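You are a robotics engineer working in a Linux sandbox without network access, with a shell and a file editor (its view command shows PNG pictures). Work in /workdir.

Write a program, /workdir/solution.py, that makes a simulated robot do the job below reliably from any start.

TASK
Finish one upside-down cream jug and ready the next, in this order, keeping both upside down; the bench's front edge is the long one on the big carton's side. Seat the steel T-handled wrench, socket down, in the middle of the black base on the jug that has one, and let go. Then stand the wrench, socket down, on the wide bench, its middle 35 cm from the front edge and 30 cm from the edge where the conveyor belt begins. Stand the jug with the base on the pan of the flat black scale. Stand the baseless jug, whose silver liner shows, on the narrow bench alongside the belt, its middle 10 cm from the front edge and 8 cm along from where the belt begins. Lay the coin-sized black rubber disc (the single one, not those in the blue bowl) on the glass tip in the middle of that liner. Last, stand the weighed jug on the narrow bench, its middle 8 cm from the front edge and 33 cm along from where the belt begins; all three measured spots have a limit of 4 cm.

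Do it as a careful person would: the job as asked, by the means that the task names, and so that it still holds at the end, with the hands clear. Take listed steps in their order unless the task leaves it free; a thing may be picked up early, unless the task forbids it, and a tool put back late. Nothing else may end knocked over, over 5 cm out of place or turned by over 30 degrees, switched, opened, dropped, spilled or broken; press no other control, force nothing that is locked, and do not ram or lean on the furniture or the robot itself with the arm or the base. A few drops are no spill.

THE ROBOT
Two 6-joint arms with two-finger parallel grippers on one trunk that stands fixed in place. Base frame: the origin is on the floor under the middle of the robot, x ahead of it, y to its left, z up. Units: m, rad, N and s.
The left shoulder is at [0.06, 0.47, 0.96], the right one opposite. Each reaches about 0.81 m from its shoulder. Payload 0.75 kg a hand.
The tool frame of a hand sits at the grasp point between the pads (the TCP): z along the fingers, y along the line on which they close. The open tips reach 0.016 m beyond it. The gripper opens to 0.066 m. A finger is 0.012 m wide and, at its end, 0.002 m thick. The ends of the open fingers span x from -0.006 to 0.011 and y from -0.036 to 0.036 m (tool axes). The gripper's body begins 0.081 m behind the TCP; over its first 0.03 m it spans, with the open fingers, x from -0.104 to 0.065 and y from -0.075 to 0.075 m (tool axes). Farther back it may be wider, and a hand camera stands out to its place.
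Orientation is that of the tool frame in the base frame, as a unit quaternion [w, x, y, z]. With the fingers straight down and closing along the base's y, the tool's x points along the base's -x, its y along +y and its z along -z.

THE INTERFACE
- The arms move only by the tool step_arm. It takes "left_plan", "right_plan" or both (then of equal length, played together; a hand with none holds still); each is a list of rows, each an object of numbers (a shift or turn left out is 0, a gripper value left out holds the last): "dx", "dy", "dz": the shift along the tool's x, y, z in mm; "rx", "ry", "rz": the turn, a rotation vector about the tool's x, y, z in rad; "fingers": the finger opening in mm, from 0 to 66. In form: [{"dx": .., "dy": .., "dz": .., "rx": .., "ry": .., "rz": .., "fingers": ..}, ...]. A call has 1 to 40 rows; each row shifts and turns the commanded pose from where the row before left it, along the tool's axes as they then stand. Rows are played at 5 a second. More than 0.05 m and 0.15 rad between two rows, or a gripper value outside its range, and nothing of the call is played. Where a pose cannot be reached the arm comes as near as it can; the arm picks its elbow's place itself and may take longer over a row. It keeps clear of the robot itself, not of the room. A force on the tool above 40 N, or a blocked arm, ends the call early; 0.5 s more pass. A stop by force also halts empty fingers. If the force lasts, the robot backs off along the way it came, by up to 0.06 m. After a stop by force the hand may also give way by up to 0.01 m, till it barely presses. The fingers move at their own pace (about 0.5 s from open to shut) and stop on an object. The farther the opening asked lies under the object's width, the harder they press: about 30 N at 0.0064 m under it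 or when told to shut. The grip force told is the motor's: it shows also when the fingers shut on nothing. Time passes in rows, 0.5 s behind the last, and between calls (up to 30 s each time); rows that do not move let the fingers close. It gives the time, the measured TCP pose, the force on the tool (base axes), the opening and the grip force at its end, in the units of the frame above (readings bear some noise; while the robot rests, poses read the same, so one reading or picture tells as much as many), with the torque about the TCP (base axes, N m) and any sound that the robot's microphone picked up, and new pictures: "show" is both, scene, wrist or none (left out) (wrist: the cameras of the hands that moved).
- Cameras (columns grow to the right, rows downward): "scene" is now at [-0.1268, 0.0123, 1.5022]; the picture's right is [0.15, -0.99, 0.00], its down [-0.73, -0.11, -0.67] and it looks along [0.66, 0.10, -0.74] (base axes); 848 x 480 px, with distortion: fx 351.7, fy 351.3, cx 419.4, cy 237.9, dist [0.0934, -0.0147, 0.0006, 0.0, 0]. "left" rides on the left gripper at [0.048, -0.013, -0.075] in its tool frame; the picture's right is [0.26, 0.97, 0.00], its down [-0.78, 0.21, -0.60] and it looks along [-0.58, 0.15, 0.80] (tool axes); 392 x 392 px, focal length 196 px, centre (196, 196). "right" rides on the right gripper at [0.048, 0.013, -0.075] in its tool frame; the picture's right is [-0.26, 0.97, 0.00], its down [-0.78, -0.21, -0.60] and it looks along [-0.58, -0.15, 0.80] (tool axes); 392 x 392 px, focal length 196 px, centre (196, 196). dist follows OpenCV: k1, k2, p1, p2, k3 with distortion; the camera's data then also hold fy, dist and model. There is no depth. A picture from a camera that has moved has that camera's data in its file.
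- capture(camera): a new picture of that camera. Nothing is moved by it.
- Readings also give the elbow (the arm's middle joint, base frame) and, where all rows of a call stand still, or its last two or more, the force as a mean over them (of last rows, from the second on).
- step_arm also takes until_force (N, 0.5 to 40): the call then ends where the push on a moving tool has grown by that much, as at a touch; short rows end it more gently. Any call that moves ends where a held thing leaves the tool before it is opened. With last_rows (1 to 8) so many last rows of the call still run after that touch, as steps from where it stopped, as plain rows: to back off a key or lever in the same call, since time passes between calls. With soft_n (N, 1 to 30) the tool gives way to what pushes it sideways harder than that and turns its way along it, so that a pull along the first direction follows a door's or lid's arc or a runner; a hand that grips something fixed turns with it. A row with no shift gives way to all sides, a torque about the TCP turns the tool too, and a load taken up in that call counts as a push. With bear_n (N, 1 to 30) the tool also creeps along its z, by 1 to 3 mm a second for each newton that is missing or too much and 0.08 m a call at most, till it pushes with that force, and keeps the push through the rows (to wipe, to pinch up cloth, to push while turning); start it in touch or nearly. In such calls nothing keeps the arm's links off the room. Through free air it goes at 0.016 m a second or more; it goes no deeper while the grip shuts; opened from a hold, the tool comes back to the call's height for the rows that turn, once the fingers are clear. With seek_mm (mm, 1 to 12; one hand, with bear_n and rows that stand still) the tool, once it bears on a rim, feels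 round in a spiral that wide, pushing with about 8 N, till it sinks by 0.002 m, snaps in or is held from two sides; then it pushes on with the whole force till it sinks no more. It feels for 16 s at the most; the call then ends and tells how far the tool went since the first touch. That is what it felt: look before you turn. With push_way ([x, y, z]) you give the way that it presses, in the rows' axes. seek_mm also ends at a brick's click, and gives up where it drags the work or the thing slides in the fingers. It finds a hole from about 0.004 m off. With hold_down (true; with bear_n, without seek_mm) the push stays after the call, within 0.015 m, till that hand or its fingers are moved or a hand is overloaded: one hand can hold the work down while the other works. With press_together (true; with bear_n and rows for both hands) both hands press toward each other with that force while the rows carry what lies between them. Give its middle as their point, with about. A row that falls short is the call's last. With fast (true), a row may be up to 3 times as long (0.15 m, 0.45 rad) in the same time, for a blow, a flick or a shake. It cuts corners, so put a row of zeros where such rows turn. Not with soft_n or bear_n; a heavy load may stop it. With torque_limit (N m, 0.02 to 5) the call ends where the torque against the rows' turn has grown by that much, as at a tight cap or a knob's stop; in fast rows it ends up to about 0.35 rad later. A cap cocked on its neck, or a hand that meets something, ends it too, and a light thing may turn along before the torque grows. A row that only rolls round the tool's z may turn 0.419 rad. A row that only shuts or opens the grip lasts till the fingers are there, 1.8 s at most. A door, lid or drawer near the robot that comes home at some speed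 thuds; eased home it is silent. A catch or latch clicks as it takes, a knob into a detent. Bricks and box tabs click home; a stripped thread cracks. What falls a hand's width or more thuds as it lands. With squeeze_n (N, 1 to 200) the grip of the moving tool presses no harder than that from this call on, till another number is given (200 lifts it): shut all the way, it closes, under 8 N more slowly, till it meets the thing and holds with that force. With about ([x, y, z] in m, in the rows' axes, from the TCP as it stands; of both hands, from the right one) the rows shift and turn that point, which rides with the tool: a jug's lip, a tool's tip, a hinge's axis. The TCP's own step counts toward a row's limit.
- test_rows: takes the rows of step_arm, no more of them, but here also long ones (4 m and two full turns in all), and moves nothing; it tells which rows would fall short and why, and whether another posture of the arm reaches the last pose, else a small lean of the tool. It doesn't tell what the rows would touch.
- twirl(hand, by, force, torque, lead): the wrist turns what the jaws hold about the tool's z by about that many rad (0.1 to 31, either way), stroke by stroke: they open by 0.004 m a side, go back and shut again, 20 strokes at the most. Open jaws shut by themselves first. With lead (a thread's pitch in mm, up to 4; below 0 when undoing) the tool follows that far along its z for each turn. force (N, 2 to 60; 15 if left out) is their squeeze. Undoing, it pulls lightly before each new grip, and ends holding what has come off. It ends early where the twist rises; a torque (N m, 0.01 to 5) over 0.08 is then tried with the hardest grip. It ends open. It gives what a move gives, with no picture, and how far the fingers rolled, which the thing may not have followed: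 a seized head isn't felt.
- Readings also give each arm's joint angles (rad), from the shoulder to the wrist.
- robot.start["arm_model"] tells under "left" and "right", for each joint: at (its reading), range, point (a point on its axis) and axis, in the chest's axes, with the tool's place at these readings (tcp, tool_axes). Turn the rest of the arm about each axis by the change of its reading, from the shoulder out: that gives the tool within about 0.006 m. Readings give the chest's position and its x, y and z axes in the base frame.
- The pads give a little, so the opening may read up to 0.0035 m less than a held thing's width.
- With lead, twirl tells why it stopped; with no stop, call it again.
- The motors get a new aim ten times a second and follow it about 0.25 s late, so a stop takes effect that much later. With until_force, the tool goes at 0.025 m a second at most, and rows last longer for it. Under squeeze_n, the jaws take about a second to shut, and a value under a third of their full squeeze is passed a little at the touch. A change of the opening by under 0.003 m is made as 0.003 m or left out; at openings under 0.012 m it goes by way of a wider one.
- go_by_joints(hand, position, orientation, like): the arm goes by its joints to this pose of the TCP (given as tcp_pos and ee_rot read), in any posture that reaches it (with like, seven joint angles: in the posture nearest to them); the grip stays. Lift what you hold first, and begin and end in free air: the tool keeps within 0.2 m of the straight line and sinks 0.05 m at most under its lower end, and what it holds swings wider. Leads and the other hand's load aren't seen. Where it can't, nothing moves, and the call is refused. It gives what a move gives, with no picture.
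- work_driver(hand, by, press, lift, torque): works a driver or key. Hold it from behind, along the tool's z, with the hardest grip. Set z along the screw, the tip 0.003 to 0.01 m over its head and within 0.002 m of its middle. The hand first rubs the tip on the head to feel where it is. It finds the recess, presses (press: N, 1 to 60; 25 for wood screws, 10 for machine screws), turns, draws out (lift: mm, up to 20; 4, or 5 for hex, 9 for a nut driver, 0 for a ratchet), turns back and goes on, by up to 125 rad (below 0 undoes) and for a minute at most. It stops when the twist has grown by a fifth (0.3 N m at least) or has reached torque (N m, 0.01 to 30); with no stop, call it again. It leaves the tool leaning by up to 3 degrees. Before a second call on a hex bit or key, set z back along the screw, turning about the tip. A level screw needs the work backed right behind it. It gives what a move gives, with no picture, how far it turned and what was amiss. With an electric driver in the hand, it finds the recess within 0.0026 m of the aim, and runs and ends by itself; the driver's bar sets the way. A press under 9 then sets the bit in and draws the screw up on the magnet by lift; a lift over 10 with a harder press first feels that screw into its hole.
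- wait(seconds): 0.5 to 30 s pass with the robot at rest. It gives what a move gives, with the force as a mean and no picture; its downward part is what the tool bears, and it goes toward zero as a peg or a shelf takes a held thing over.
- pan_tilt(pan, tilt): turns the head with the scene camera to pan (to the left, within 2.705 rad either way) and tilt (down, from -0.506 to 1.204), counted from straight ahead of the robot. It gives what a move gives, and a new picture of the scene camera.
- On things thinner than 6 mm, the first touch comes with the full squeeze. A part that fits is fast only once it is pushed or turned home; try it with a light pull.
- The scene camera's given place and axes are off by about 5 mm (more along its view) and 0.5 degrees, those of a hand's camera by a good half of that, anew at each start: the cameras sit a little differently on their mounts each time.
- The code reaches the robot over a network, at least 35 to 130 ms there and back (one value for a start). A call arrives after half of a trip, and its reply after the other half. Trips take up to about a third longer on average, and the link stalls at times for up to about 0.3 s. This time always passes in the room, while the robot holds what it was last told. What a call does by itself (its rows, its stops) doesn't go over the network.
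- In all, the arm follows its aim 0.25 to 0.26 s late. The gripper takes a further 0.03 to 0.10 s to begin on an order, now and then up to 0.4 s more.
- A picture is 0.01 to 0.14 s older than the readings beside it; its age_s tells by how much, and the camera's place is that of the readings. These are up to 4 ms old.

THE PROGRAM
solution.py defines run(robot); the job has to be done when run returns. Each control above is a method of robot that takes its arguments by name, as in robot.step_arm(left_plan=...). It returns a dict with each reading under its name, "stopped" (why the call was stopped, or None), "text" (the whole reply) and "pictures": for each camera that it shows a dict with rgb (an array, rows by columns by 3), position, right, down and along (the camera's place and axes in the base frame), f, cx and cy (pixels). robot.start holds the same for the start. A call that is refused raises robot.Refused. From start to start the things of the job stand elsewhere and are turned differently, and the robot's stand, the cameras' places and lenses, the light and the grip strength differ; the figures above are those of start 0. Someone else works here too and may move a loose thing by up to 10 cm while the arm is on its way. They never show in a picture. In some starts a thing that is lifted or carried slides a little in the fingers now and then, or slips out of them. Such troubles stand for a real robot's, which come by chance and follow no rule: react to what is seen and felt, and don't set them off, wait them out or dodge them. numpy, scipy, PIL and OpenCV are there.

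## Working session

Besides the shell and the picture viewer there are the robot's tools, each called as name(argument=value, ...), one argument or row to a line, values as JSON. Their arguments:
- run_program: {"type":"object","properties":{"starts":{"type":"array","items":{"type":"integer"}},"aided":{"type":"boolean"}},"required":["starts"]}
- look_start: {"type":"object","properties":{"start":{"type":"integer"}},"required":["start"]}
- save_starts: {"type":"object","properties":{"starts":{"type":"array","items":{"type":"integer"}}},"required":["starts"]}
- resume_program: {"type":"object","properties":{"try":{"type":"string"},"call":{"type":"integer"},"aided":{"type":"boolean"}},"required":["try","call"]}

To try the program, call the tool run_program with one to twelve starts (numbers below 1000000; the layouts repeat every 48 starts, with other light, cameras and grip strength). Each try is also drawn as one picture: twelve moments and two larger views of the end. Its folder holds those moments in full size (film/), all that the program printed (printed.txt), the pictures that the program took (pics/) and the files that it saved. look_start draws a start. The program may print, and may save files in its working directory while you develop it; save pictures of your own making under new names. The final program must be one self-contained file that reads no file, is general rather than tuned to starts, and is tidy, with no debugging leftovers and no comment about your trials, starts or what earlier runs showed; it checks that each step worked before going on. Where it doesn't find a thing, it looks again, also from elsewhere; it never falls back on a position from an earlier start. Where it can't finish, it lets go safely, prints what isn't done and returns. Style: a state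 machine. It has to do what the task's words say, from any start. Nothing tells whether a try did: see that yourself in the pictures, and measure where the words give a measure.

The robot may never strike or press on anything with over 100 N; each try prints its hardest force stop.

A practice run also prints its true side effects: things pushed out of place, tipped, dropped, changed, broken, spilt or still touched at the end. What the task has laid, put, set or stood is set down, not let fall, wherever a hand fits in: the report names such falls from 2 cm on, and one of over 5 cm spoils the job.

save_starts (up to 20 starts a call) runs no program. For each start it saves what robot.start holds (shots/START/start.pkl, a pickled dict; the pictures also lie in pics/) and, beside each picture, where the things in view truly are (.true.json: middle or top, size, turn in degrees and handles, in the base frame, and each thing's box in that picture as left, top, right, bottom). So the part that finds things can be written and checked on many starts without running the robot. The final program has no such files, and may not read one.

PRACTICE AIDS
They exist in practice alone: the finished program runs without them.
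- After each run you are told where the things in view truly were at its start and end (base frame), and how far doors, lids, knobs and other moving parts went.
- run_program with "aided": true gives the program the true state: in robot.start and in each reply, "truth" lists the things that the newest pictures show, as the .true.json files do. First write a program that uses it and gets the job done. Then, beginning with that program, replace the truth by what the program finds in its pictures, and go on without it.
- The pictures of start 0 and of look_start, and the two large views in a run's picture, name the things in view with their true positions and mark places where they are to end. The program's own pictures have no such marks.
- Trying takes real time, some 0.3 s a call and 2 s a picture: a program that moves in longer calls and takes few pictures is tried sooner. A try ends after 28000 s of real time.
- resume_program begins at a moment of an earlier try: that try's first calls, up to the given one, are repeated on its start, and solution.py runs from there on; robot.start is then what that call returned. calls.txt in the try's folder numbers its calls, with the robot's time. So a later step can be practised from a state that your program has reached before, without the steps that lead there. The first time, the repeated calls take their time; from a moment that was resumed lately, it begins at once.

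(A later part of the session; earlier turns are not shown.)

```bash
cd /workdir && cat src/p3*.py
```

```text
# ---------------------------------------------------------------- the arms

SIDE = {"left": 1, "right": -1}
UPPER_ARM, UPPER_BEND, FOREARM, HAND = 0.30585, 0.196, 0.3, 0.1997
LIMITS = np.array([[-3.054, 3.054], [-1.815, 1.221], [0.035, 3.106], [-3.054, 3.054], [-1.832, 2.199], [-3.054, 3.054]])
WIDE_OPEN = 0.066
HIGH = 1.1                     # of the TCP, for travelling over the things
OVERTURN = 5.0                 # the cost, as a strain, of bending the wrist over with a load
LIFTING_REACH = 0.53           # of the wrist; farther out, the shoulder is too weak to lift a load


def rot_y(angle):
    c, s = np.cos(angle), np.sin(angle)
    return np.array([[c, 0, s], [0, 1, 0], [-s, 0, c]])


def rot_z(angle):
    c, s = np.cos(angle), np.sin(angle)
    return np.array([[c, -s, 0], [s, c, 0], [0, 0, 1]])


class Chain:
    """The kinematics of one arm."""

    def __init__(self, hand):
        self.shoulder = np.array([0.06, 0.47 * SIDE[hand], 0.96])
        self.mirror = np.where([1, 0, 0, 1, 0, 1], -SIDE[hand], 1.0)

    def links(self, q):
        """The elbow, the wrist and the tool's pose."""
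        swivel, shoulder, elbow, roll, bend, spin = q * self.mirror
        elbow_at = self.shoulder + UPPER_ARM * (rot_z(swivel) @ rot_y(shoulder + UPPER_BEND))[:, 2]
        forearm = rot_z(swivel) @ rot_y(shoulder + elbow)
        wrist_at = elbow_at + FOREARM * forearm[:, 2]
        R = forearm @ rot_z(roll) @ rot_y(bend) @ rot_z(spin)
        return elbow_at, wrist_at, Pose(wrist_at + HAND * R[:, 2], R)

    def forward(self, q):
        return self.links(q)[2]

    def stretch(self, q):
        return length(self.links(q)[1] - self.shoulder)

    def reach(self, q):
        return length((self.forward(q).p - self.shoulder)[:2])

    def wrist_reach(self, q):
        return length((self.links(q)[1] - self.shoulder)[:2])

    def levers(self, q, point=np.zeros(3)):
        """How a point of the tool moves with each joint."""
        moved = np.array([self.forward(q + 1e-4 * e).put(point) for e in np.eye(6)])
        return (moved - self.forward(q).put(point)) / 1e-4

    def inverse(self, pose, near=None):
        """Joint angles with the elbow up, or None beyond reach; near picks the wrist's posture."""
        wrist = pose.p - HAND * pose.R[:, 2] - self.shoulder
        d = length(wrist)
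        if not 0.12 < d < UPPER_ARM + FOREARM - 0.002:
            return None
        swivel, slope = bearing(wrist), np.arctan2(length(wrist[:2]), wrist[2])
        shoulder = slope - np.arccos((UPPER_ARM ** 2 + d * d - FOREARM ** 2) / (2 * UPPER_ARM * d)) - UPPER_BEND
        pitch = slope + np.arccos((FOREARM ** 2 + d * d - UPPER_ARM ** 2) / (2 * FOREARM * d))
        return self.oriented(np.array([swivel, shoulder, pitch - shoulder]) * self.mirror[:3], pose.R, near)

    def oriented(self, q, R, near=None):
        """The first three of these joint angles, and those of the wrist that then give the tool the axes R."""
        arm = q[:3] * self.mirror[:3]
        M = (rot_z(arm[0]) @ rot_y(arm[1] + arm[2])).T @ R
        roll, bend, spin = bearing(M[:, 2]), np.arccos(np.clip(M[2, 2], -1, 1)), np.arctan2(M[2, 1], -M[2, 0])
        ways = np.array([[*arm, roll, bend, spin], [*arm, wrap(roll + np.pi), -bend, wrap(spin + np.pi)]]) * self.mirror
        if near is None:
            return min(ways, key=lambda way: abs(way[3]) + 0.35 * abs(way[5]))
        ways[:, 3::2] = near[3::2] + wrap(ways[:, 3::2] - near[3::2])
        return min(ways, key=lambda way: np.abs(way - near).sum())


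def margin(q):
    return -1.0 if q is None else min((q - LIMITS[:, 0]).min(), (LIMITS[:, 1] - q).min())


def eased(duration):
    t = np.linspace(0, 1, int(duration * 7.5) + 3)[1:]
    return t * t * (3 - 2 * t)


class Link:
    """The robot and its latest readings."""

    def __init__(self, robot):
        self.robot = robot
        self.now = dict(robot.start)

    def call(self, name, **arguments):
        try:
            reply = getattr(self.robot, name)(**arguments)
        except self.robot.Refused as refusal:
            raise Refusal(f"{name} was refused: {refusal}") from refusal
        self.now.update(reply)
        return reply


class Arm(Chain):
    """Moves one arm so that the tool, not only its command, follows a path.

    Each joint trails its command by a dead band of friction. The band's middle is learnt from the
    readings, and the command leads the joint by half the band. The tool's true axes differ from the
    read ones by a skew, which is learnt from how upright things look to the hand's camera."""

    BODY = np.vstack([grid([-0.028, 0.028], np.linspace(-0.075, 0.075, 7), [-0.081, -0.112]),
                      grid([-0.104, -0.065], [-0.022, 0.022], [-0.095, -0.125]),
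                      grid([0.062], [-0.026, 0.026], [-0.065, -0.095]),
                      grid([-0.03, 0.03], [-0.025, 0.025], [-0.15, -0.2])])

    def __init__(self, link, hand):
        super().__init__(hand)
        self.link, self.hand = link, hand
        self.aim = self.forward(self.joints())
        self.sag = np.zeros(6)
        self.skew = np.eye(3)
        self.mount = None
        self.offset = np.zeros(3)  # where this hand finds things, less where the head finds them
        self.load = None           # what it holds

    def read(self, name):
        return self.link.now[f"{self.hand}_{name}"]

    def joints(self):
        """The joint angles, made finer by the reading of the TCP."""
        q = np.delete(np.array(self.read("joint angles"), float), 2)
        return q + np.linalg.lstsq(self.levers(q).T, self.read("tcp_pos") - self.forward(q).p, rcond=0.1)[0]

    def read_pose(self):
        return self.forward(self.joints())

    def width(self):
        return self.read("gripper_width")

    def holds(self):
        return bool(self.load) and self.width() > 0.4 * self.load.width

    def is_laden(self):
        return bool(self.load) and not isinstance(self.load.shape, Disc)

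    def is_overdrawn(self, q):
        """Whether the load is so far out that the shoulder can hardly lift it."""
        return self.is_laden() and self.reach(q) > 0.64

    def is_taxed(self, q):
        """Whether the friction of shoulder and elbow passes for a hard push if one lifts while the other sinks."""
        return self.stretch(q) > (0.51 if self.is_laden() else 0.575)

    def tool(self, q=None):
        pose = self.read_pose() if q is None else self.forward(q)
        return Pose(pose.p, pose.R @ self.skew)

    def solve(self, tool, near=None):
        return self.inverse(Pose(tool.p, tool.R @ self.skew.T), near)

    def strain(self, tool, near=None):
        """How awkward a pose is: near a joint's limit, at full stretch or with a straight wrist."""
        q = self.solve(tool, near)
        if margin(q) < 0.06:
            return np.inf
        stretch = self.stretch(q)
        return (4 * max(0.3 - margin(q), 0) + 30 * max(stretch - 0.52, 0) + 200 * max(stretch - 0.58, 0)
                + 4 * max(0.35 - abs(q[4]), 0) * (0.5 + abs(q[3])) + 120 * max(0.2 - abs(q[4]), 0)
                + 0.3 * q[3] ** 2 + 0.05 * q[5] ** 2)

    def posture(self, tool, near=None):
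        """Joint angles for a pose, with the wrist bent as it is near unless that is far more awkward."""
        return self.solve(tool, near if self.strain(tool, near) < self.strain(tool) + OVERTURN else None)

    def folded(self, q, angle=0.9):
        """Joint angles with a level hand swung aside to an angle with the arm, which draws the tool straight in."""
        _, wrist, tool = self.links(q)
        aside = wrap(bearing(tool.R[:, 2]) - bearing(wrist - self.shoulder))
        tool_then = tool.turned(np.sign(aside) * (angle - abs(aside)) * UP, wrist)
        back = bearing(tool.p - self.shoulder) - bearing(tool_then.p - self.shoulder)
        folded = self.inverse(tool_then.turned(back * UP, self.shoulder), q)
        return folded if tool.R[2, 2] > -0.5 and abs(aside) < angle and margin(folded) > 0.06 else q

    def level(self, thing):
        """Corrects the skew by a thing that is known to be upright, and gives that thing's corrected pose."""
        tool = self.tool()
        skew = turn_of(self.read_pose().R.T @ turn(-thing.tilt()) @ tool.R)
        self.skew = turn(skew * min(1.0, 0.14 / max(length(skew), 1e-6)))
        return self.tool() @ tool.inverse() @ thing

    def body(self, q):
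        """Points on the hand and the forearm."""
        elbow, wrist, _ = self.links(q)
        forearm = np.linspace(elbow, wrist, 7) - 0.035 * UP
        return np.vstack([self.tool(q).put(self.BODY), forearm])

    def friction(self, q):
        """Middle and half width of each joint's dead band."""
        _, wrist, tool = self.links(q)
        reach = length(((tool.p + wrist) / 2 - self.shoulder)[:2])
        middle = self.sag + np.array([0, 0.005 + 0.03 * reach, 0.003, 0, 0.001, 0])
        if self.is_laden():
            middle += self.reach(q) * np.array([0, 0.03, 0.006, 0, 0, 0])
        return middle, np.array([0.003, 0.002 + 0.039 * reach, 0.008, 0.0025, 0.0045, 0.003])

    def lag(self):
        q = self.joints()
        commanded = self.inverse(self.aim, q)
        return self.friction(q)[0] if commanded is None else np.clip(q - commanded, -0.08, 0.08)

    def call(self, name, **arguments):
        reply = self.link.call(name, **arguments)
        if reply["stopped"]:
            self.aim = self.read_pose()
            kind = Overload if "force" in reply["stopped"] else Trouble
            raise kind(f"the {self.hand} arm was stopped: {reply['stopped']}")
        return reply

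    def send(self, poses, fingers=None, rest=0, **options):
        rows = []
        for pose in poses:
            step = self.aim.inverse() @ pose
            spin = turn_of(step.R)
            parts = int(max(length(step.p) / 0.045, length(spin) / 0.14)) + 1
            for k in range(parts):
                shift = turn(spin * k / parts).T @ step.p * 1000 / parts
                rows.append(dict(zip(("dx", "dy", "dz", "rx", "ry", "rz"), np.r_[shift, spin / parts].tolist())))
            self.aim = pose
        rows += [{"dx": 0.0} for _ in range(rest)]
        if fingers is not None:
            rows[0]["fingers"] = float(fingers * 1000)
        for first in range(0, len(rows), 40):
            reply = self.call("step_arm", **{self.hand + "_plan": rows[first:first + 40]}, **options)
            if "out of reach" in reply["text"]:
                self.aim = self.read_pose()
                self.reset()
                raise Trouble(f"the {self.hand} arm fell short")
        return reply

    def by_joints(self, q):
        q = q - self.friction(q)[0]
        pose = self.forward(q)
        self.call("go_by_joints", hand=self.hand, position=pose.p.tolist(), like=np.insert(q, 2, 0.0).tolist(),
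                  orientation=np.roll(Rotation.from_matrix(pose.R).as_quat(), 1).tolist())
        self.aim = pose

    def reset(self):
        """Makes the commanded pose known exactly, from which the rows are counted."""
        with suppress(Refusal):
            self.by_joints(self.joints())

    def relax(self):
        """Puts the command in the middle of the dead bands, so that the arm stays put when the fingers move."""
        q = self.joints()
        self.send([self.forward(q - self.friction(q)[0])])

    def follow(self, path, **options):
        """Plays a path, and resumes it after a stop that the joints' friction may have caused.

        Each joint then makes up for what it has given way as it goes on, not before."""
        for _ in range(3):
            try:
                return self.play(self.stairs(path), **options)
            except Overload:
                q = self.joints()
                if not self.is_taxed(q) or (self.load and not self.holds()):
                    raise
                rest = np.array(path[np.argmin(length(np.array(path) - q)):])
                gone = np.cumsum(np.abs(np.diff(rest, axis=0, prepend=rest[:1])), 0)
                path = list(rest + (q - rest[0]) * (1 - gone / np.maximum(gone[-1], 1e-3)))
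        return self.play(self.stairs(path), **options)

    def stairs(self, path):
        """The path with a taxed shoulder and elbow taking turns where they would work against each other."""
        points, rows = np.array([self.joints(), *path]), []
        steps = np.diff(points, axis=0)[:, 1:3] * [0.6, 0.35]
        rise = 0.02 if self.load and isinstance(self.load.shape, Jug) else 0.04
        for opposed, part in groupby(range(len(path)), lambda k: steps[k].prod() < 0 and self.is_taxed(path[k])):
            part = list(part)
            if not opposed:
                rows += [path[k] for k in part]
                continue
            climbed = np.r_[0, np.cumsum(np.abs(steps[part]).min(1))]
            marks = np.linspace(0, climbed[-1], int(climbed[-1] / rise) + 2)
            corners = np.column_stack([np.interp(marks, climbed, joint) for joint in points[part[0]:part[-1] + 2].T])
            for a, b in zip(corners, corners[1:]):
                top = (a + b) / 2
                lifted = top[1:3] - np.minimum(a, b)[1:3]
                top += [0, *-lifted, 0, lifted.sum() * np.cos(top[3]), 0]
                rows += self.swung(a, top, 0.08) + self.swung(top, b, 0.08)
        return rows

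    def play(self, path, **options):
        """Plays a list of joint angles, one a row. A taxed shoulder or elbow that rests leans the other's way."""
        before, lag = self.joints(), self.lag()
        q, way, poses = before, np.zeros(6), []
        for goal in path:
            moving = np.abs(goal - q) > 0.0015
            way, q = np.where(moving, np.sign(goal - q), way), np.where(moving, goal, q)
            if moving[1] != moving[2] and self.is_taxed(goal):
                way[1:3] = way[1:3] @ moving[1:3] * np.where(moving[1:3], 1, [0.9, 1.2])
            middle, half = self.friction(goal)
            lag = np.where(way == 0, lag, middle - way * half)
            poses.append(self.forward(goal - lag))
        reply = self.send(poses, **options)
        lag, (middle, half) = self.lag(), self.friction(path[-1])
        slid = (self.joints() - before) * way > 0.004
        self.sag += 0.5 * (np.where(slid, lag + way * half, np.clip(middle, lag - half, lag + half)) - middle)
        return reply

    def swing(self, path, **options):
        """Follows a path in free air. Rows cannot take the wrist through its straight posture; the joints can."""
        for bent, part in groupby(range(len(path)), lambda k: abs(path[k][4]) > 0.17):
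            part = list(part)
            if not bent:
                with suppress(Refusal):
                    self.by_joints(path[min(part[-1] + 1, len(path) - 1)])
                    continue
            self.follow([path[k] for k in part], **options)

    def straight(self, q, tools, speed):
        """Joint angles from q along straight lines through the tool poses, or None."""
        poses = [self.tool(q), *tools]
        legs = [(a, b.p - a.p, turn_of(a.R.T @ b.R)) for a, b in zip(poses, poses[1:])]
        ends = np.cumsum([max(length(shift), length(spin) / 5, 1e-4) / speed for _, shift, spin in legs])
        path = []
        for s in np.interp(eased(ends[-1]) * ends[-1], np.r_[0, ends], np.arange(len(legs) + 1)):
            k = min(int(s), len(legs) - 1)
            start, shift, spin = legs[k]
            before, q = q, self.solve(Pose(start.p + shift * (s - k), start.R @ turn(spin * (s - k))), q)
            if margin(q) < 0.01 or np.abs(q - before).max() > 0.5:
                return None
            path.append(q)
        return path

    def swung(self, q, goal, speed):
        """Joint angles from q to the goal's, each joint going evenly."""
        duration = np.max(np.abs(goal - q) * [0.5, 0.5, 0.4, 0.2, 0.25, 0.2]) / speed
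        return [q + (goal - q) * s for s in eased(duration)]

    def move(self, *tools, speed=0.12, **options):
        path = self.straight(self.joints(), tools, speed)
        if path is None:
            raise Trouble(f"the {self.hand} arm cannot reach {np.round(tools[-1].p, 2)}")
        return self.follow(path, **options)

    def rise(self, height):
        """Lifts the tool; where the shoulder is too weak for that, by the elbow."""
        q = self.joints()
        shift = self.links(q - [0, 0, height / FOREARM, 0, 0, 0])[1] - self.links(q)[1]
        lifted = self.solve(self.tool().shifted(shift), q)
        is_steep = shift[2] > 0.9 * length(shift)
        if self.is_overdrawn(q) and (is_steep or self.wrist_reach(q) > LIFTING_REACH) and margin(lifted) > 0.01:
            self.follow(self.swung(q, lifted, 0.05))
        else:
            self.move(self.tool().shifted(height * UP), speed=0.05)
        if self.is_taxed(self.joints()):
            self.relax()

    def inch(self, shift, lip=-1.0):
        """Shifts the load finely: sideways by swivel and wrist and, while it is true sideways, down by the shoulder.

        The joints move in jerks, so each step goes by the readings. The last part of the way, as long as lip,
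        is not steered. It ends where the load is held up."""
        foot, q, way = self.load.pose.p, self.joints(), np.zeros(6)
        goal, command = self.tool().put(foot) + shift, q - self.lag()
        for _ in range(30):
            before, q = q, self.joints()
            miss, levers = goal - self.tool(q).put(foot), self.levers(q, self.skew @ foot)
            need, (middle, half) = np.zeros(6), self.friction(q)
            if -miss[2] > lip:
                need[[0, 4]] = np.linalg.solve(levers[[0, 4], :2].T, miss[:2])
            aside, lead = np.abs(need) * length(levers), command - q + middle
            pushed = np.sign(need) * (aside > 0.0006)
            if shift[2] < 0 and miss[2] < -0.001 and lead[1] < half[1] + 0.014 and aside.max() < 0.001:
                pushed[1], need[1] = 1, miss[2] / levers[1, 2]
            if not pushed.any() and not way.any():
                return
            lead = np.maximum(pushed * lead, 0.4 * half) + np.clip(0.6 * np.abs(need), 0.0015, 0.004)
            held = command - np.where(way == 0, q - before, 0.004 * way)
            command, way = np.where(pushed == 0, held, q - middle + pushed * lead), pushed
            self.send([self.forward(command)])

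    def settle(self, tool, within):
        for _ in range(4):
            miss = self.tool().inverse() @ tool
            if length(miss.p) < within and length(turn_of(miss.R)) < 10 * within:
                break
            self.move(tool, speed=0.04)

    def touch_down(self, press, most):
        """Sinks in small steps till the tool stays behind its command by press more than it did in the air."""
        start, least = self.aim.p[2], np.inf
        self.move(self.tool().shifted(-0.003 * UP), speed=0.02)
        while start - self.aim.p[2] < most + press + 0.03:
            behind = self.read_pose().p[2] - self.aim.p[2]
            least = min(least, behind)
            if behind - least > press or self.read("wrist_force")[2] > 18:
                return True
            self.send([self.aim.shifted(-0.003 * UP)])
        return False

    def grip(self, opening, force=200):
        self.send([], fingers=opening, rest=6, squeeze_n=force)
        return self.width()

    def picture(self):
        return self.send([], rest=1, show="wrist")["pictures"].get(self.hand) or \
            self.link.call("capture", camera=self.hand)["pictures"][self.hand]

    def look(self):
        picture, tool = self.picture(), self.tool()
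        return View(picture, tool @ self.mount).without((Fingers(self.width()), tool))
```

```bash
cd /workdir && grep -n "class Disc" -A75 src/p1*.py; cat dev/stub.py; cat dev/sum.sh
```

```text
311:class Disc(Shape):
312-    top = 0.002
313-    symmetry = 0.0
314-    least_share, least_count = 0.7, 12
315-    swings, slide = np.linspace(-0.6, 0.6, 11), 0.004
316-    leanings = [0.45]          # beside its seat
317-    RADIUS, EDGE, KNOB, HEIGHT = 0.0145, 0.0012, 0.0059, 0.0073
318-
319-    def __init__(self, squash=np.eye(3), near_rim=ANY):
320-        self.squash, self.near_rim = squash, near_rim
321-
322-    def in_seat(self):
323-        """On the liner, its darker mirror image borders on the near rim."""
324-        return Disc(self.squash, np.negative(DARK))
325-
326-    def strays(self):
327-        """Flat on the dome."""
328-        steps = np.arange(-3, 4) * 0.015
329-        places = [np.r_[xy, BaselessJug.dome(length(xy))] for xy in grid(steps, steps) if length(xy) < 0.05]
330-        normals = unit((places + BaselessJug.LINER * UP) / BaselessJug.LINER ** 2)
331-        return [Pose(p, turn(np.cross(UP, n))) for p, n in zip(places, normals)]
332-
333-    def rested(self, pose, eye):
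334-        slides = np.outer(np.linspace(-0.007, 0.007, 57), unit(pose.p - eye))
335-        rim = pose.put(self.skin()) + slides[:, None]
336-        gaps = rim[..., 2] - BaselessJug.dome(length(rim[..., :2]))
337-        return pose.shifted(slides[np.abs(gaps.min(1) - self.EDGE).argmin()])
338-
339-    def gripped(self, width, across):
340-        return Disc(np.eye(3) - max(1 - (width + 0.0005) / (2 * self.RADIUS), 0) * np.outer(across, across))
341-
342-    def round_outline(self, eye):
343-        rim = circle(self.RADIUS - self.flare(eye), 0.0, self.dense(32, eye), DARK)
344-        facing, close = rim[:, 6:9] @ unit(eye * [1, 1, 0]), length(eye) < 0.21
345-        rim[facing < 0, 2] = self.EDGE
346-        rim[(facing < -0.3) & close, 9:] = ANY
347-        rim[(facing > 0.4) & close, 9:] = self.near_rim
348-        knob = circle(self.KNOB, self.HEIGHT, 24, np.negative(DARK))
349-        behind = eye + (knob[:, :3] - eye) * (eye[2] - self.EDGE) / max(eye[2] - self.HEIGHT, 1e-3)
350-        near, free = knob[:, 6:9] @ eye > 0, length(behind[:, :2]) > self.RADIUS
351-        knob[~near, 9:] = DARK
352-        rows = np.vstack([rim, knob[(near | free) & close]])
353-        rows[:, :3], rows[:, 3:6] = rows[:, :3] @ self.squash, rows[:, 3:6] @ self.squash
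354-        return rows
355-
356-    def gap(self, points):
357-        return cylinder_gap(points @ np.linalg.inv(self.squash), self.KNOB + 0.0008, 0.0, self.HEIGHT)
358-
359-    def room(self, points):
360-        return np.ones(points.shape[:-1])
361-
362-    def skin(self):
363-        return circle(self.RADIUS, 0.0, 16, ANY)[:, :3]
364-
365-    def has_colour(self, view, pose):
366-        """Black and not green, with brighter things all round it."""
367-        own = view.colour(pose.put(np.vstack([circle(r, self.top, 16, ANY)[:, :3] for r in (0.005, 0.01)])))
368-        around = view.colours(pose.put(np.vstack([circle(r, 0.0, 24, ANY)[:, :3] for r in (0.021, 0.03)])))
369-        return len(around) > 15 and np.mean(around[:, 1] > own[1] + 0.3) > 0.75 and own[1] - own[0] < 0.25
370-
371-
372-class Stack(Shape):
373-    """The tall pile of spare bases, which the hands must keep off."""
374-
375-    top = 0.19
376-    symmetry = 0.0
377-    RADIUS = 0.072
378-
379-    def round_outline(self, eye):
380-        rim = circle(self.RADIUS, self.top, 40, DARK)
381-        return np.vstack([flanks(np.linspace(0.01, 0.18, 20), np.full(20, self.RADIUS), eye, DARK),
382-                          rim[rim[:, 6:9] @ eye < self.RADIUS], circle(self.RADIUS, 0.0, 40, DARK)])
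383-
384-    def gap(self, points):
385-        return cylinder_gap(points, self.RADIUS, 0.0, self.top)
386-
import sys, os, time, traceback
sys.path.insert(0,'/workdir/dev')
import importlib, job, rec, draw
import numpy as np, cv2
from job import *
def instrument(R):
    np.set_printoptions(linewidth=200,suppress=True,precision=1)
    os.makedirs('ov',exist_ok=True)
    NAMES={'BasedJug':'based vacuum jug','BaselessJug':'baseless vacuum jug','WrenchedJug':'based vacuum jug','Wrench':'socket wrench','Disc':'rubber tip guard'}
    depth=[0]; cnt=[0]; STATE=[""]
    def log(tag,view,shape,seen,near):
        n=type(shape).__name__; hand=view.rgb.shape[1]<500
        print(f'  #{R.n} {tag} {"H" if hand else "S"} {n}', 'NONE near' if not seen else f'{seen.share:.2f}/{seen.count}',(seen.pose if seen else near).p*1000,'' if not seen else f'yaw {np.degrees(seen.pose.yaw()):.1f} tilt {np.degrees(seen.pose.tilt()[:2])} d {(seen.pose.put(shape.top*UP)-near.put(shape.top*UP))*1000}')
        if hand and n!='Fingers':
            R.note('see',n=R.n,how=tag,shape=n,cam=tuple(view.pose),free=np.packbits(view.free),near=tuple(near),seen=seen and (tuple(seen.pose),seen.share,seen.count),state=STATE[0])
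        if n!='Bench' or not seen:
            cnt[0]+=1; cv2.imwrite(f'ov/{R.n:03d}_{cnt[0]:03d}_{n}.jpg',draw.overlay(view,[(shape,seen.pose if seen else near)],2))
    f0,fit0=job.find,job.fit
    def find(view,shape,near,*a,**k):
        depth[0]+=1; s=f0(view,shape,near,*a,**k); depth[0]-=1; log('find',view,shape,s,near); return s
    def fit(view,shape,pose,*a,**k):
        s=fit0(view,shape,pose,*a,**k)
        if not depth[0] and len(k.get('reaches',()))!=8: log('fit',view,shape,s,pose)
        return s
    fh0=job.find_held
    def find_held(view,shape,tool,last):
        depth[0]+=1; s=fh0(view,shape,tool,last); depth[0]-=1; log('held',view,shape,s,last); return s
    fr0=job.find_resting
    def find_resting(view,shape,seat):
        depth[0]+=1; s=fr0(view,shape,seat); depth[0]-=1; log('rest',view,shape,s,seat); return s
    job.find,job.fit,job.find_held,job.find_resting=find,fit,find_held,find_resting
    def axis(t): return upright(t['centre'],np.radians(t['yaw'])).put(np.array([-.025,0,-.121]))
    def true_miss(name,under):
        try:
            a=rec.thing(R.truth,NAMES[type(SHAPES[name]).__name__]); b=rec.thing(R.truth,NAMES[type(SHAPES[under]).__name__])
            d=np.array(a['centre'])-axis(b); d[2]=a['centre'][2]-a['size'][2]/2-b['foot_top_z'][0]-SHAPES[under].SEAT
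            return f"true {d*1000} t{a['tilt']} dyaw {wrap(a['yaw']-b['yaw']-45,90)}"
        except Exception as e: return 'true ?'

    def truth(only=None):
        out=[]
        for t in R.truth or []:
            if t['name'] in (NAMES.values() if only is None else [NAMES[type(SHAPES[only]).__name__]]) and 'centre' in t and t['centre'][0]<.8: out.append(f"{t['name'][:8]} {np.array(t['centre'])*1000} y{t['yaw']:.0f} t{t['tilt']} z{t['foot_top_z'][0]}")
        return '; '.join(out)
    def trace(cls,name,show=None):
        f=getattr(cls,name)
        def g(self,*a,**k):
            t=time.process_time(); n=R.n
            if show is None: STATE[0]=name; print(f'#{R.n} {name} t={R.last.get("clock")}',truth() if name in Job.STEPS else '')
            r=f(self,*a,**k)
            if show: print(f'  #{n}-{R.n} {name}',show(self,a,r),f'cpu {time.process_time()-t:.1f}')
            return r
        setattr(cls,name,g)
    for s in list(Job.STEPS)+['let_go']: trace(Job,s)
    def choice(s,a,r):
        if not r: return None
        arm,h,g=r; T=s.things[a[0]]@h.tool
        return f'{arm.hand} z {T.R[:,2].round(2).tolist()} p {T.p*1000} q {np.degrees(arm.solve(T))} dyaw {np.degrees(wrap(g.yaw()-s.things[a[0]].yaw())):.0f} q {np.degrees(arm.solve(g@h.tool))}'
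    trace(Cell,'choose',choice)
    trace(Job,'compare',lambda s,a,r:f'est {r[0].R@r[1].p*1000} {np.degrees(turn_of(r[1].R))} '+true_miss(a[0].load.name,JUG_OF[a[0].load.name]))
    trace(Job,'is_seated',lambda s,a,r:f'{r} '+true_miss(a[0],JUG_OF[a[0]]))
    trace(Arm,'inch',lambda s,a,r:f'{a[0]*1000} lead {(s.friction(s.joints())[0]-s.lag())*1000}')
    trace(Cell,'straddle_disc',lambda s,a,r:f'{(r@a[1].tool).local(a[0].tool().p)*1000}')
    ff0=job.find_fingers
    def find_fingers(p,*a):
        depth[0]+=1; s=ff0(p,*a); depth[0]-=1; print(f'  #{R.n} fingers {len(p)} {s.share:.2f} {s.pose.p*1000}'); return s
    job.find_fingers=find_fingers
    call0=Arm.call
    def call(s,n,**k):
        try: return call0(s,n,**k)
        except Trouble as t: print(f'  #{R.n} STOP stretch {s.stretch(s.joints()):.3f}',str(t)[:150]); raise
    Arm.call=call
    trace(Cell,'take',lambda s,a,r:f'w {a[0].width()*1000:.1f} off {a[0].offset*1000} skew {np.degrees(turn_of(a[0].skew))} held-nominal {(a[2].tool@a[0].load.pose).put(a[2].tool.p)*1000-a[2].tool.p*1000}')
    trace(Cell,'check_load',lambda s,a,r:f'w {a[0].width()*1000:.1f} '+truth(a[0].load.name))
    trace(Arm,'touch_down',lambda s,a,r:f'{r} lag {(s.read_pose().p-s.aim.p)*1000} F {s.read("wrist_force")}')
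    trace(Arm,'by_joints',lambda s,a,r:f'{np.degrees(a[0])} {np.degrees(s.joints())} t {R.last["clock"]}')
    trace(Cell,'calibrate',lambda s,a,r:a[0].mount.p*1000)
def run(robot):
    sys.stdout=open('out.txt','w',buffering=1)
    import shutil; shutil.copy('/workdir/dev/job.py','job.py')
    R=rec.Rec(robot); instrument(R)
    try: job.run(R)
    except Exception: traceback.print_exc(file=sys.stdout)
    print('calls',R.n,'clock',R.last.get('clock'))
    sys.stdout=sys.__stdout__
    print(''.join(l for l in open('out.txt') if l[0] not in ' #')[-700:])
#!/bin/bash
for r in /workdir/runs/$1*; do echo "== $r $(grep -c STOP $r/out.txt) stops; $(tail -1 $r/out.txt)"; grep 'is_seated\|^Trouble\|Traceback\|Error' $r/out.txt | grep -v -- '-223\.\|-24[0-9]\. \]' | sed 's/ cpu.*//' | cut -c1-130; grep '^#.*look_over' $r/out.txt | tail -1 | cut -c1-260; done
```

```bash
cd /workdir && ls runs | tail -15; ls runs/042_start56; grep -v ' S \|held H\|by_joints' runs/042_start56/out.txt | cut -c1-190 | awk '/lay_disc/{f=1} f' | head -50
```

```text
041_start55
041_start56
041_start57
041_start61
041_start63
042_start108
042_start50
042_start51
042_start53
042_start55
042_start56
042_start57
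042_start58
042_start61
042_start63
calls.txt
film
film.png
job.py
log.pkl
out.txt
ov
pics
printed.txt
solution.py
#148 lay_disc t=308.6 socket w [650. 308. 756.] y-91 t0 z0.72; based va [ 553. -202.  859.] y78 t0 z0.738; baseless [375. -78. 841.] y-178 t0 z0.72; rubber t [ 380. -260.  724.] y-90 t0 z0.7
  #148-148 is_seated False true [ -20.  -182.9 -223. ] t0 dyaw 43.0 cpu 0.0
  #149-149 choose right z [0.08, 0.28, -0.96] p [ 380.6 -258.7  737.6] q [ 26.2  29.5 122.2  41.1  21.6 -84.8] dyaw 1 q [ 45.   23.7  78.   10.9  63.5 -33.1] cpu 0.1
  #151 find H Disc 1.00/43 [ 384.2 -262.9  722.3] yaw -1.0 tilt [-0.2 -1.1] d [ 9.4 -3.9  0.8]
  #153 find H Disc 1.00/76 [ 382.3 -262.5  721.5] yaw -1.0 tilt [-0.  -1.3] d [-1.9  0.3 -0.7]
  #155 find H Disc 1.00/85 [ 380.5 -262.5  721.4] yaw -1.0 tilt [-0.2  0. ] d [-0.1 -0.  -0.1]
  #160 find H Disc 1.00/92 [ 380.4 -262.5  721.7] yaw -1.0 tilt [-0.5  0.2] d [-0.1 -0.1  0.3]
  #154-160 straddle_disc [0.7 2.3 0.4] cpu 0.1
  #149-161 take w 25.2 off [ 0.7 -0.9  1.8] skew [-0.2  0.5 -0.3] held-nominal [0.2 0.5 1.7] cpu 0.2
  #162-163 check_load w 23.5 rubber t [ 377. -261.  753.] y-88 t1 z0.749 cpu 0.0
  #164 STOP stretch 0.512 the right arm was stopped: stopped in row 33 (right hand): the held thing left the tool; the commanded pose is now the measured one
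Trouble while laying the disc on the glass tip: the right arm was stopped: stopped in row 33 (right hand): the held thing left the tool; the commanded pose is now the measured one.
#164 let_go t=339.2 
#164 lay_disc t=339.2 socket w [650. 308. 756.] y-91 t0 z0.72; based va [ 553. -202.  859.] y78 t0 z0.738; baseless [375. -78. 841.] y-178 t0 z0.72; rubber t [ 359. -152.  724.] y113 t0 z0.7
  #165 find H BaselessJug 0.78/113 [398.  -72.4 723.3] yaw -178.2 tilt [0.6 0.1] d [-5.7  6.7  1.5]
  #165 rest H Disc 0.41/13 [404.3 -81.5 953. ] yaw -3.9 tilt [-21.9  14.2] d [ 6.2 -6.   6.5]
  #169 find H BaselessJug 0.92/148 [395.8 -69.4 722.2] yaw 175.0 tilt [1.4 0.3] d [-1.7 -0.3 -1.1]
  #169 rest H Disc 0.31/21 [397.5 -62.6 948. ] yaw -1.7 tilt [-26.7   2.8] d [ 0.3 15.7  3. ]
  #164-169 is_seated False true [ -41.   -74.9 -223. ] t0 dyaw -24.0 cpu 1.4
  #171-171 choose None cpu 0.1
  #171-171 choose None cpu 0.1
Trouble while laying the disc on the glass tip: no hand can take the disc where it has to go.
#171 let_go t=356.6 
#171 lay_disc t=356.6 socket w [650. 308. 756.] y-91 t0 z0.72; based va [ 553. -202.  859.] y78 t0 z0.738; baseless [375. -78. 841.] y-178 t0 z0.72; rubber t [ 359. -152.  724.] y113 t0 z0.7
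  #171-171 is_seated False true [ -41.   -74.9 -223. ] t0 dyaw -24.0 cpu 0.0
  #176 find H Disc NONE near [ 514.5 -296.6  721.7] 
  #178 find H Disc NONE near [ 497.8 -116.3  721.7] 
  #180 find H Disc NONE near [ 491.2 -476.2  721.7] 
  #183 find H Disc NONE near [552.4 102.6 717. ] 
  #185 find H Disc NONE near [606.4 321.7 717. ] 
Trouble while laying the disc on the glass tip: the disc is not to be found.
#185 let_go t=382.9 
#188 lay_disc t=387.8 socket w [650. 308. 756.] y-91 t0 z0.72; based va [ 553. -202.  859.] y78 t0 z0.738; baseless [375. -78. 841.] y-178 t0 z0.72; rubber t [ 359. -152.  724.] y113 t0 z0.7
  #189 find H BaselessJug NONE near [398.  -77.4 717.1] 
  #193 find H BaselessJug 0.90/155 [402.6 -77.6 722.1] yaw -174.6 tilt [-0.  -0.7] d [ 2.4 -0.3  0.4]
  #193 rest H Disc 0.45/30 [385.2 -67.8 947.9] yaw -175.3 tilt [-22.5 -15.3] d [-14.   10.6   2.6]
  #188-193 is_seated False true [ -41.   -74.9 -223. ] t0 dyaw -24.0 cpu 1.3
  #195-195 choose None cpu 0.1
  #195-195 choose None cpu 0.1
Trouble while laying the disc on the glass tip: no hand can take the disc where it has to go.
#195 let_go t=403.7 
#195 lay_disc t=403.7 socket w [650. 308. 756.] y-91 t0 z0.72; based va [ 553. -202.  859.] y78 t0 z0.738; baseless [375. -78. 841.] y-178 t0 z0.72; rubber t [ 359. -152.  724.] y113 t0 z0.7
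  #195-195 is_seated False true [ -41.   -74.9 -223. ] t0 dyaw -24.0 cpu 0.0
  #200 find H Disc NONE near [ 515.9 -296.9  722. ] 
  #202 find H Disc NONE near [ 499.1 -116.6  722. ] 
  #204 find H Disc NONE near [ 492.6 -476.6  722. ] 
  #207 find H Disc NONE near [552.4 102.6 717. ] 
  #209 find H Disc NONE near [606.4 321.7 717. ] 
Trouble while laying the disc on the glass tip: the disc is not to be found.
#209 let_go t=430.1 
```

```bash
cd /workdir && cat runs/042_start56/printed.txt | tail -30 | cut -c1-400; grep -v ' S \|by_joints' runs/042_start108/out.txt | cut -c1-190 | awk '/lay_disc/{f=1} f' | head -80
```

```text
lass tip: no hand can take the disc where it has to go.
Trouble while laying the disc on the glass tip: the disc is not to be found.
Trouble while laying the disc on the glass tip: no hand can take the disc where it has to go.
Trouble while laying the disc on the glass tip: the disc is not to be found.
Trouble while laying the disc on the glass tip: no hand can take the disc where it has to go.
Trouble while laying the disc on the glass tip: the disc is not where it was.
Trouble while laying the disc on the glass tip: the disc is not to be found.
Not done: laying the disc on the glass tip; standing the weighed jug on the narrow bench; making sure that all still stands.
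calls 320 clock 649.5

#148 lay_disc t=316.3 socket w [703. 293. 756.] y-111 t0 z0.72; based va [ 596. -192.  859.] y70 t0 z0.738; baseless [459. -82. 841.] y-3 t0 z0.72; rubber t [ 430. -260.  724.] y-90 t0 z0.72
  #148-148 is_seated False true [  -4.  -179.3 -223. ] t0 dyaw -42.0 cpu 0.0
  #149-149 choose right z [0.15, 0.25, -0.96] p [ 431.8 -272.6  737.7] q [ 25.9  31.8 115.7  14.1  18.2 -46.9] dyaw 1 q [ 45.1  26.6  72.7  -0.5  65.3 -15.4] cpu 0.1
  #151 find H Disc 1.00/44 [ 419.7 -257.3  720.8] yaw -0.7 tilt [0.5 0.5] d [-9.5 -1.2  2.1]
  #153 find H Disc 0.97/69 [ 422.9 -254.   719.4] yaw -0.7 tilt [1.3 0.9] d [ 3.3  3.3 -1.4]
  #155 find H Disc 0.97/78 [ 425.1 -255.3  719. ] yaw -0.7 tilt [0.6 0.2] d [ 1.   0.4 -0.2]
  #160 find H Disc 1.00/92 [ 426.9 -255.1  718.4] yaw -0.7 tilt [0.6 0.8] d [ 1.7  0.8 -0.6]
  #165 find H Disc 0.99/91 [ 426.9 -255.8  718.7] yaw -0.7 tilt [-0.1 -0.1] d [-0.3 -0.5  0.2]
  #154-165 straddle_disc [-0.5 -0.5  0.7] cpu 0.2
  #149-166 take w 23.7 off [-3.4 19.3 -1.4] skew [-1.7 -1.3  0.5] held-nominal [-0.4 -0.6  1.7] cpu 0.3
  #168 held H Disc 0.81/62 [ 423.2 -260.5  749.5] yaw 0.5 tilt [-1.9 -0.3] d [-2.1 -2.1  2. ]
  #167-168 check_load w 25.2 rubber t [ 427. -262.  753.] y-88 t4 z0.747 cpu 0.4
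  #170 held H Disc 0.80/61 [ 405.9 -149.5 1103. ] yaw -1.1 tilt [ 5.  -5.3] d [-0.5 -0.7 -0. ]
  #170-170 check_load w 25.2 rubber t [ 405. -145. 1107.] y-83 t11 z1.099 cpu 0.0
  #170 find H BaselessJug 0.79/89 [442.5 -94.8 715.5] yaw -10.3 tilt [-1.8 -1.6] d [  1.  -12.9  -3.3]
  #169-170 compare est [-26.  -66.9 163.4] [ 7.  -3.5  3.1] true [-29.  -64.3 160. ] t11 dyaw -35.0 cpu 0.9
  #172 held H Disc 0.79/62 [432.4 -81.3 985.1] yaw -3.9 tilt [ 1.  -1.4] d [-1.1 -1.   1. ]
  #172-172 check_load w 25.2 rubber t [434. -77. 986.] y-86 t7 z0.979 cpu 0.4
  #172 find H BaselessJug 0.86/137 [436.4 -82.2 719.2] yaw -10.3 tilt [ 0.1 -0.2] d [ 4.  -0.4  2.6]
  #171-172 compare est [-3.1  1.2 42.9] [ 1.  -1.3  0.3] true [-0.   3.7 39. ] t7 dyaw -38.0 cpu 0.5
  #175 held H Disc 0.82/64 [436.  -82.5 954.6] yaw -4.3 tilt [-0.1  0.2] d [0. 0. 0.]
  #175-175 check_load w 25.2 rubber t [437. -79. 955.] y-87 t5 z0.949 cpu 0.0
  #175 find H BaselessJug 0.84/92 [436.1 -82.6 718.9] yaw -10.3 tilt [ 0.  -0.3] d [-0.7 -0.2 -0.3]
  #174-175 compare est [ 1.1  0.1 12.7] [-0.1  0.2 -0.2] true [3.  1.7 8. ] t5 dyaw -39.0 cpu 0.1
  #175-179 inch [-1.1 -0.1 -0. ] lead [-1.6 15.4  5.4  1.7 -1.6 -3.8] cpu 0.0
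  #180 held H Disc 0.77/63 [435.6 -82.8 952. ] yaw -3.6 tilt [-10.2   3.1] d [ 0.8  0.8 -0.5]
  #180-180 check_load w 25.2 rubber t [437. -79. 954.] y-86 t9 z0.947 cpu 0.4
  #180 find H BaselessJug 0.79/89 [435.8 -82.7 718.8] yaw -10.3 tilt [-0.1 -0.3] d [-0.2  0.2 -0.1]
  #179-180 compare est [ 1.  -0.4 10.1] [-10.4   2.4   0.8] true [3.  1.7 7. ] t9 dyaw -38.0 cpu 0.4
  #182 held H Disc 0.86/65 [434.3 -82.9 957.6] yaw -3.0 tilt [-0.6  2.8] d [ 0.3  0.1 -0. ]
  #182-182 check_load w 25.2 rubber t [437. -81. 962.] y-87 t6 z0.956 cpu 0.0
  #182 find H BaselessJug 0.75/94 [435.9 -81.3 717.1] yaw -10.3 tilt [-0.1 -0.5] d [-0.7  1.5 -1.8]
  #181-182 compare est [ 0.5 -2.  17.6] [-0.8  2.8  1.2] true [ 3.  -0.3 15. ] t6 dyaw -39.0 cpu 0.1
  #184 held H Disc 0.87/69 [434.2 -81.6 955.8] yaw -3.6 tilt [0.2 1. ] d [-0.3 -0.1  0.2]
  #184-184 check_load w 25.2 rubber t [437. -79. 960.] y-88 t4 z0.954 cpu 0.0
  #184 find H BaselessJug 0.69/83 [436.4 -81.9 717.3] yaw -10.3 tilt [-0.2 -0.6] d [-0.1  0.   0.3]
  #183-184 compare est [ 0.5 -0.7 15.5] [0.1 1.  0.5] true [ 3.   1.7 13. ] t4 dyaw -40.0 cpu 0.1
  #184-214 inch [ -0.5   0.7 -13.5] lead [-1.6 32.6  3.9  6.3  5.2 -9.9] cpu 0.1
#218 lay_disc t=400.7 socket w [703. 293. 756.] y-111 t0 z0.72; based va [ 596. -192.  859.] y70 t0 z0.738; baseless [459. -82. 841.] y-3 t0 z0.72; rubber t [438. -78. 953.] y-85 t25 z0.941
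  #219 find H BaselessJug 0.71/127 [436.3 -80.4 717.2] yaw -10.3 tilt [ 0.  -0.7] d [-0.4  0.5 -0.2]
  #219 rest H Disc 0.82/61 [437.2 -76.8 945.6] yaw -6.8 tilt [-16.3  19.4] d [4.6 4.1 5.2]
  #218-219 is_seated False true [4.  2.7 6. ] t25 dyaw -37.0 cpu 0.2
  #219-219 choose right z [-0.19, 0.23, -0.96] p [434.8 -92.6 958.6] q [ 39.5  34.1  60.4  15.4  82.  -93.2] dyaw 0 q [ 39.5  34.1  60.4  15.4  82.  -93.2] cpu 0.0
  #221 find H BaselessJug 0.78/111 [ 419.6 -105.8  712.8] yaw -10.6 tilt [-3.5  2. ] d [ -5.  -10.5  -5. ]
  #223 find H BaselessJug 0.81/164 [431.7 -81.2 718.4] yaw -10.5 tilt [0.6 0.7] d [ 1.9 -0.2  3.9]
  #225 find H BaselessJug 0.83/164 [431.7 -80.9 718.2] yaw -10.5 tilt [0.6 0.8] d [ 0.5  0.2 -0.2]
  #230 find H BaselessJug 0.66/79 [433.7 -81.9 718.1] yaw -10.5 tilt [0.  0.1] d [-0.6  1.5 -0.1]
  #224-230 straddle_disc [ 1.1 -0.8  0.5] cpu 0.2
#235 lay_disc t=432.5 socket w [703. 293. 756.] y-111 t0 z0.72; based va [ 596. -192.  859.] y70 t0 z0.738; baseless [459. -82. 841.] y-3 t0 z0.72; rubber t [431. -80. 953.] y-92 t24 z0.942
  #236 find H BaselessJug 0.84/157 [432.1 -81.6 718.4] yaw -10.5 tilt [0.5 0.6] d [ 0.1 -1.9  0.3]
  #236 rest H Disc 0.70/52 [430.9 -82.2 946.4] yaw 42.2 tilt [ -0.4 -22.2] d [-4.3  1.7  4.9]
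  #235-236 is_seated False true [-3.   0.7  6. ] t24 dyaw -44.0 cpu 0.5
  #236-236 choose right z [0.01, 0.43, -0.9] p [440.2 -93.4 958.9] q [ 38.5  27.   73.9  18.5  65.7 -56.9] dyaw 0 q [ 38.5  27.   73.9  18.5  65.7 -56.9] cpu 0.0
  #238 find H BaselessJug 0.75/131 [445.4 -78.  714. ] yaw -0.5 tilt [ 1.  -2.7] d [-0.5  1.8 -4.7]
  #240 find H BaselessJug 0.65/131 [428.  -84.1 715. ] yaw -0.1 tilt [-0.2  0.7] d [2.7 0.9 2.2]
  #242 find H BaselessJug 0.61/121 [428.7 -84.7 715.3] yaw -0.1 tilt [-0.4  0.8] d [ 0.8 -0.1  0.3]
  #247 find H BaselessJug 0.70/82 [430.1 -84.5 715.8] yaw -0.1 tilt [-1.3  0.5] d [0.5 4.3 0.5]
  #252 find H BaselessJug 0.71/79 [430.2 -84.5 715.9] yaw -0.1 tilt [-1.2  0.5] d [-0.1 -0.6  0.1]
  #241-252 straddle_disc [-1.6 -0.8 -0.3] cpu 0.3
#257 lay_disc t=463.6 socket w [703. 293. 756.] y-111 t0 z0.72; based va [ 596. -192.  859.] y70 t0 z0.738; baseless [458. -82. 841.] y-5 t0 z0.72; rubber t [ 398. -116.  929.] y-13 t143 z0.
  #258 find H BaselessJug 0.69/130 [428.3 -84.7 715. ] yaw -0.6 tilt [-0.3  0.6] d [-1.5 -4.  -0.9]
  #258 rest H Disc 0.47/37 [427.5 -89.3 943.9] yaw -173.7 tilt [ 16.6 -22.9] d [-4.  -6.4  5.7]
  #262 find H BaselessJug 0.85/146 [442.6 -82.3 719.2] yaw -14.1 tilt [ 0.1 -1.8] d [ 5.  -1.   4.2]
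  #262 rest H Disc 0.38/26 [427.4 -77.1 947.2] yaw -170.7 tilt [-26.2  -4. ] d [-5.4  6.9  5.1]
  #257-262 is_seated False true [-35.1 -36.2 -18. ] t143 dyaw 37.0 cpu 1.7
  #268 find H Disc NONE near [ 565.7 -303.9  719.1] 
  #270 find H Disc NONE near [ 548.  -123.7  719.1] 
  #272 find H Disc NONE near [ 543.3 -483.7  719.1] 
  #275 find H Disc NONE near [600.4  95.8 716.8] 
  #277 find H Disc NONE near [653.2 315.1 716.8] 
Trouble while laying the disc on the glass tip: the disc is not to be found.
#277 let_go t=507.2 
#280 lay_disc t=512.0 socket w [703. 293. 756.] y-111 t0 z0.72; based va [ 596. -192.  859.] y70 t0 z0.738; baseless [458. -82. 841.] y-5 t0 z0.72; rubber t [ 398. -116.  929.] y-13 t143 z0.
  #281 find H BaselessJug NONE near [432.6 -83.9 719. ] 
  #285 find H BaselessJug 0.87/143 [424.8 -92.5 717.8] yaw -13.1 tilt [-1.6  1.5] d [-1.3 -1.4 -1.3]
  #285 rest H Disc 0.38/26 [428.7 -79.3 947.4] yaw -9.9 tilt [-22.1  16.1] d [-4.   5.1  6.3]
  #280-285 is_seated False true [-35.1 -36.2 -18. ] t143 dyaw 37.0 cpu 1.4
  #291 find H Disc NONE near [ 566.6 -303.   718. ] 
  #293 find H Disc NONE near [ 548.9 -122.8  718. ] 
  #295 find H Disc NONE near [ 544.2 -482.7  718. ] 
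```

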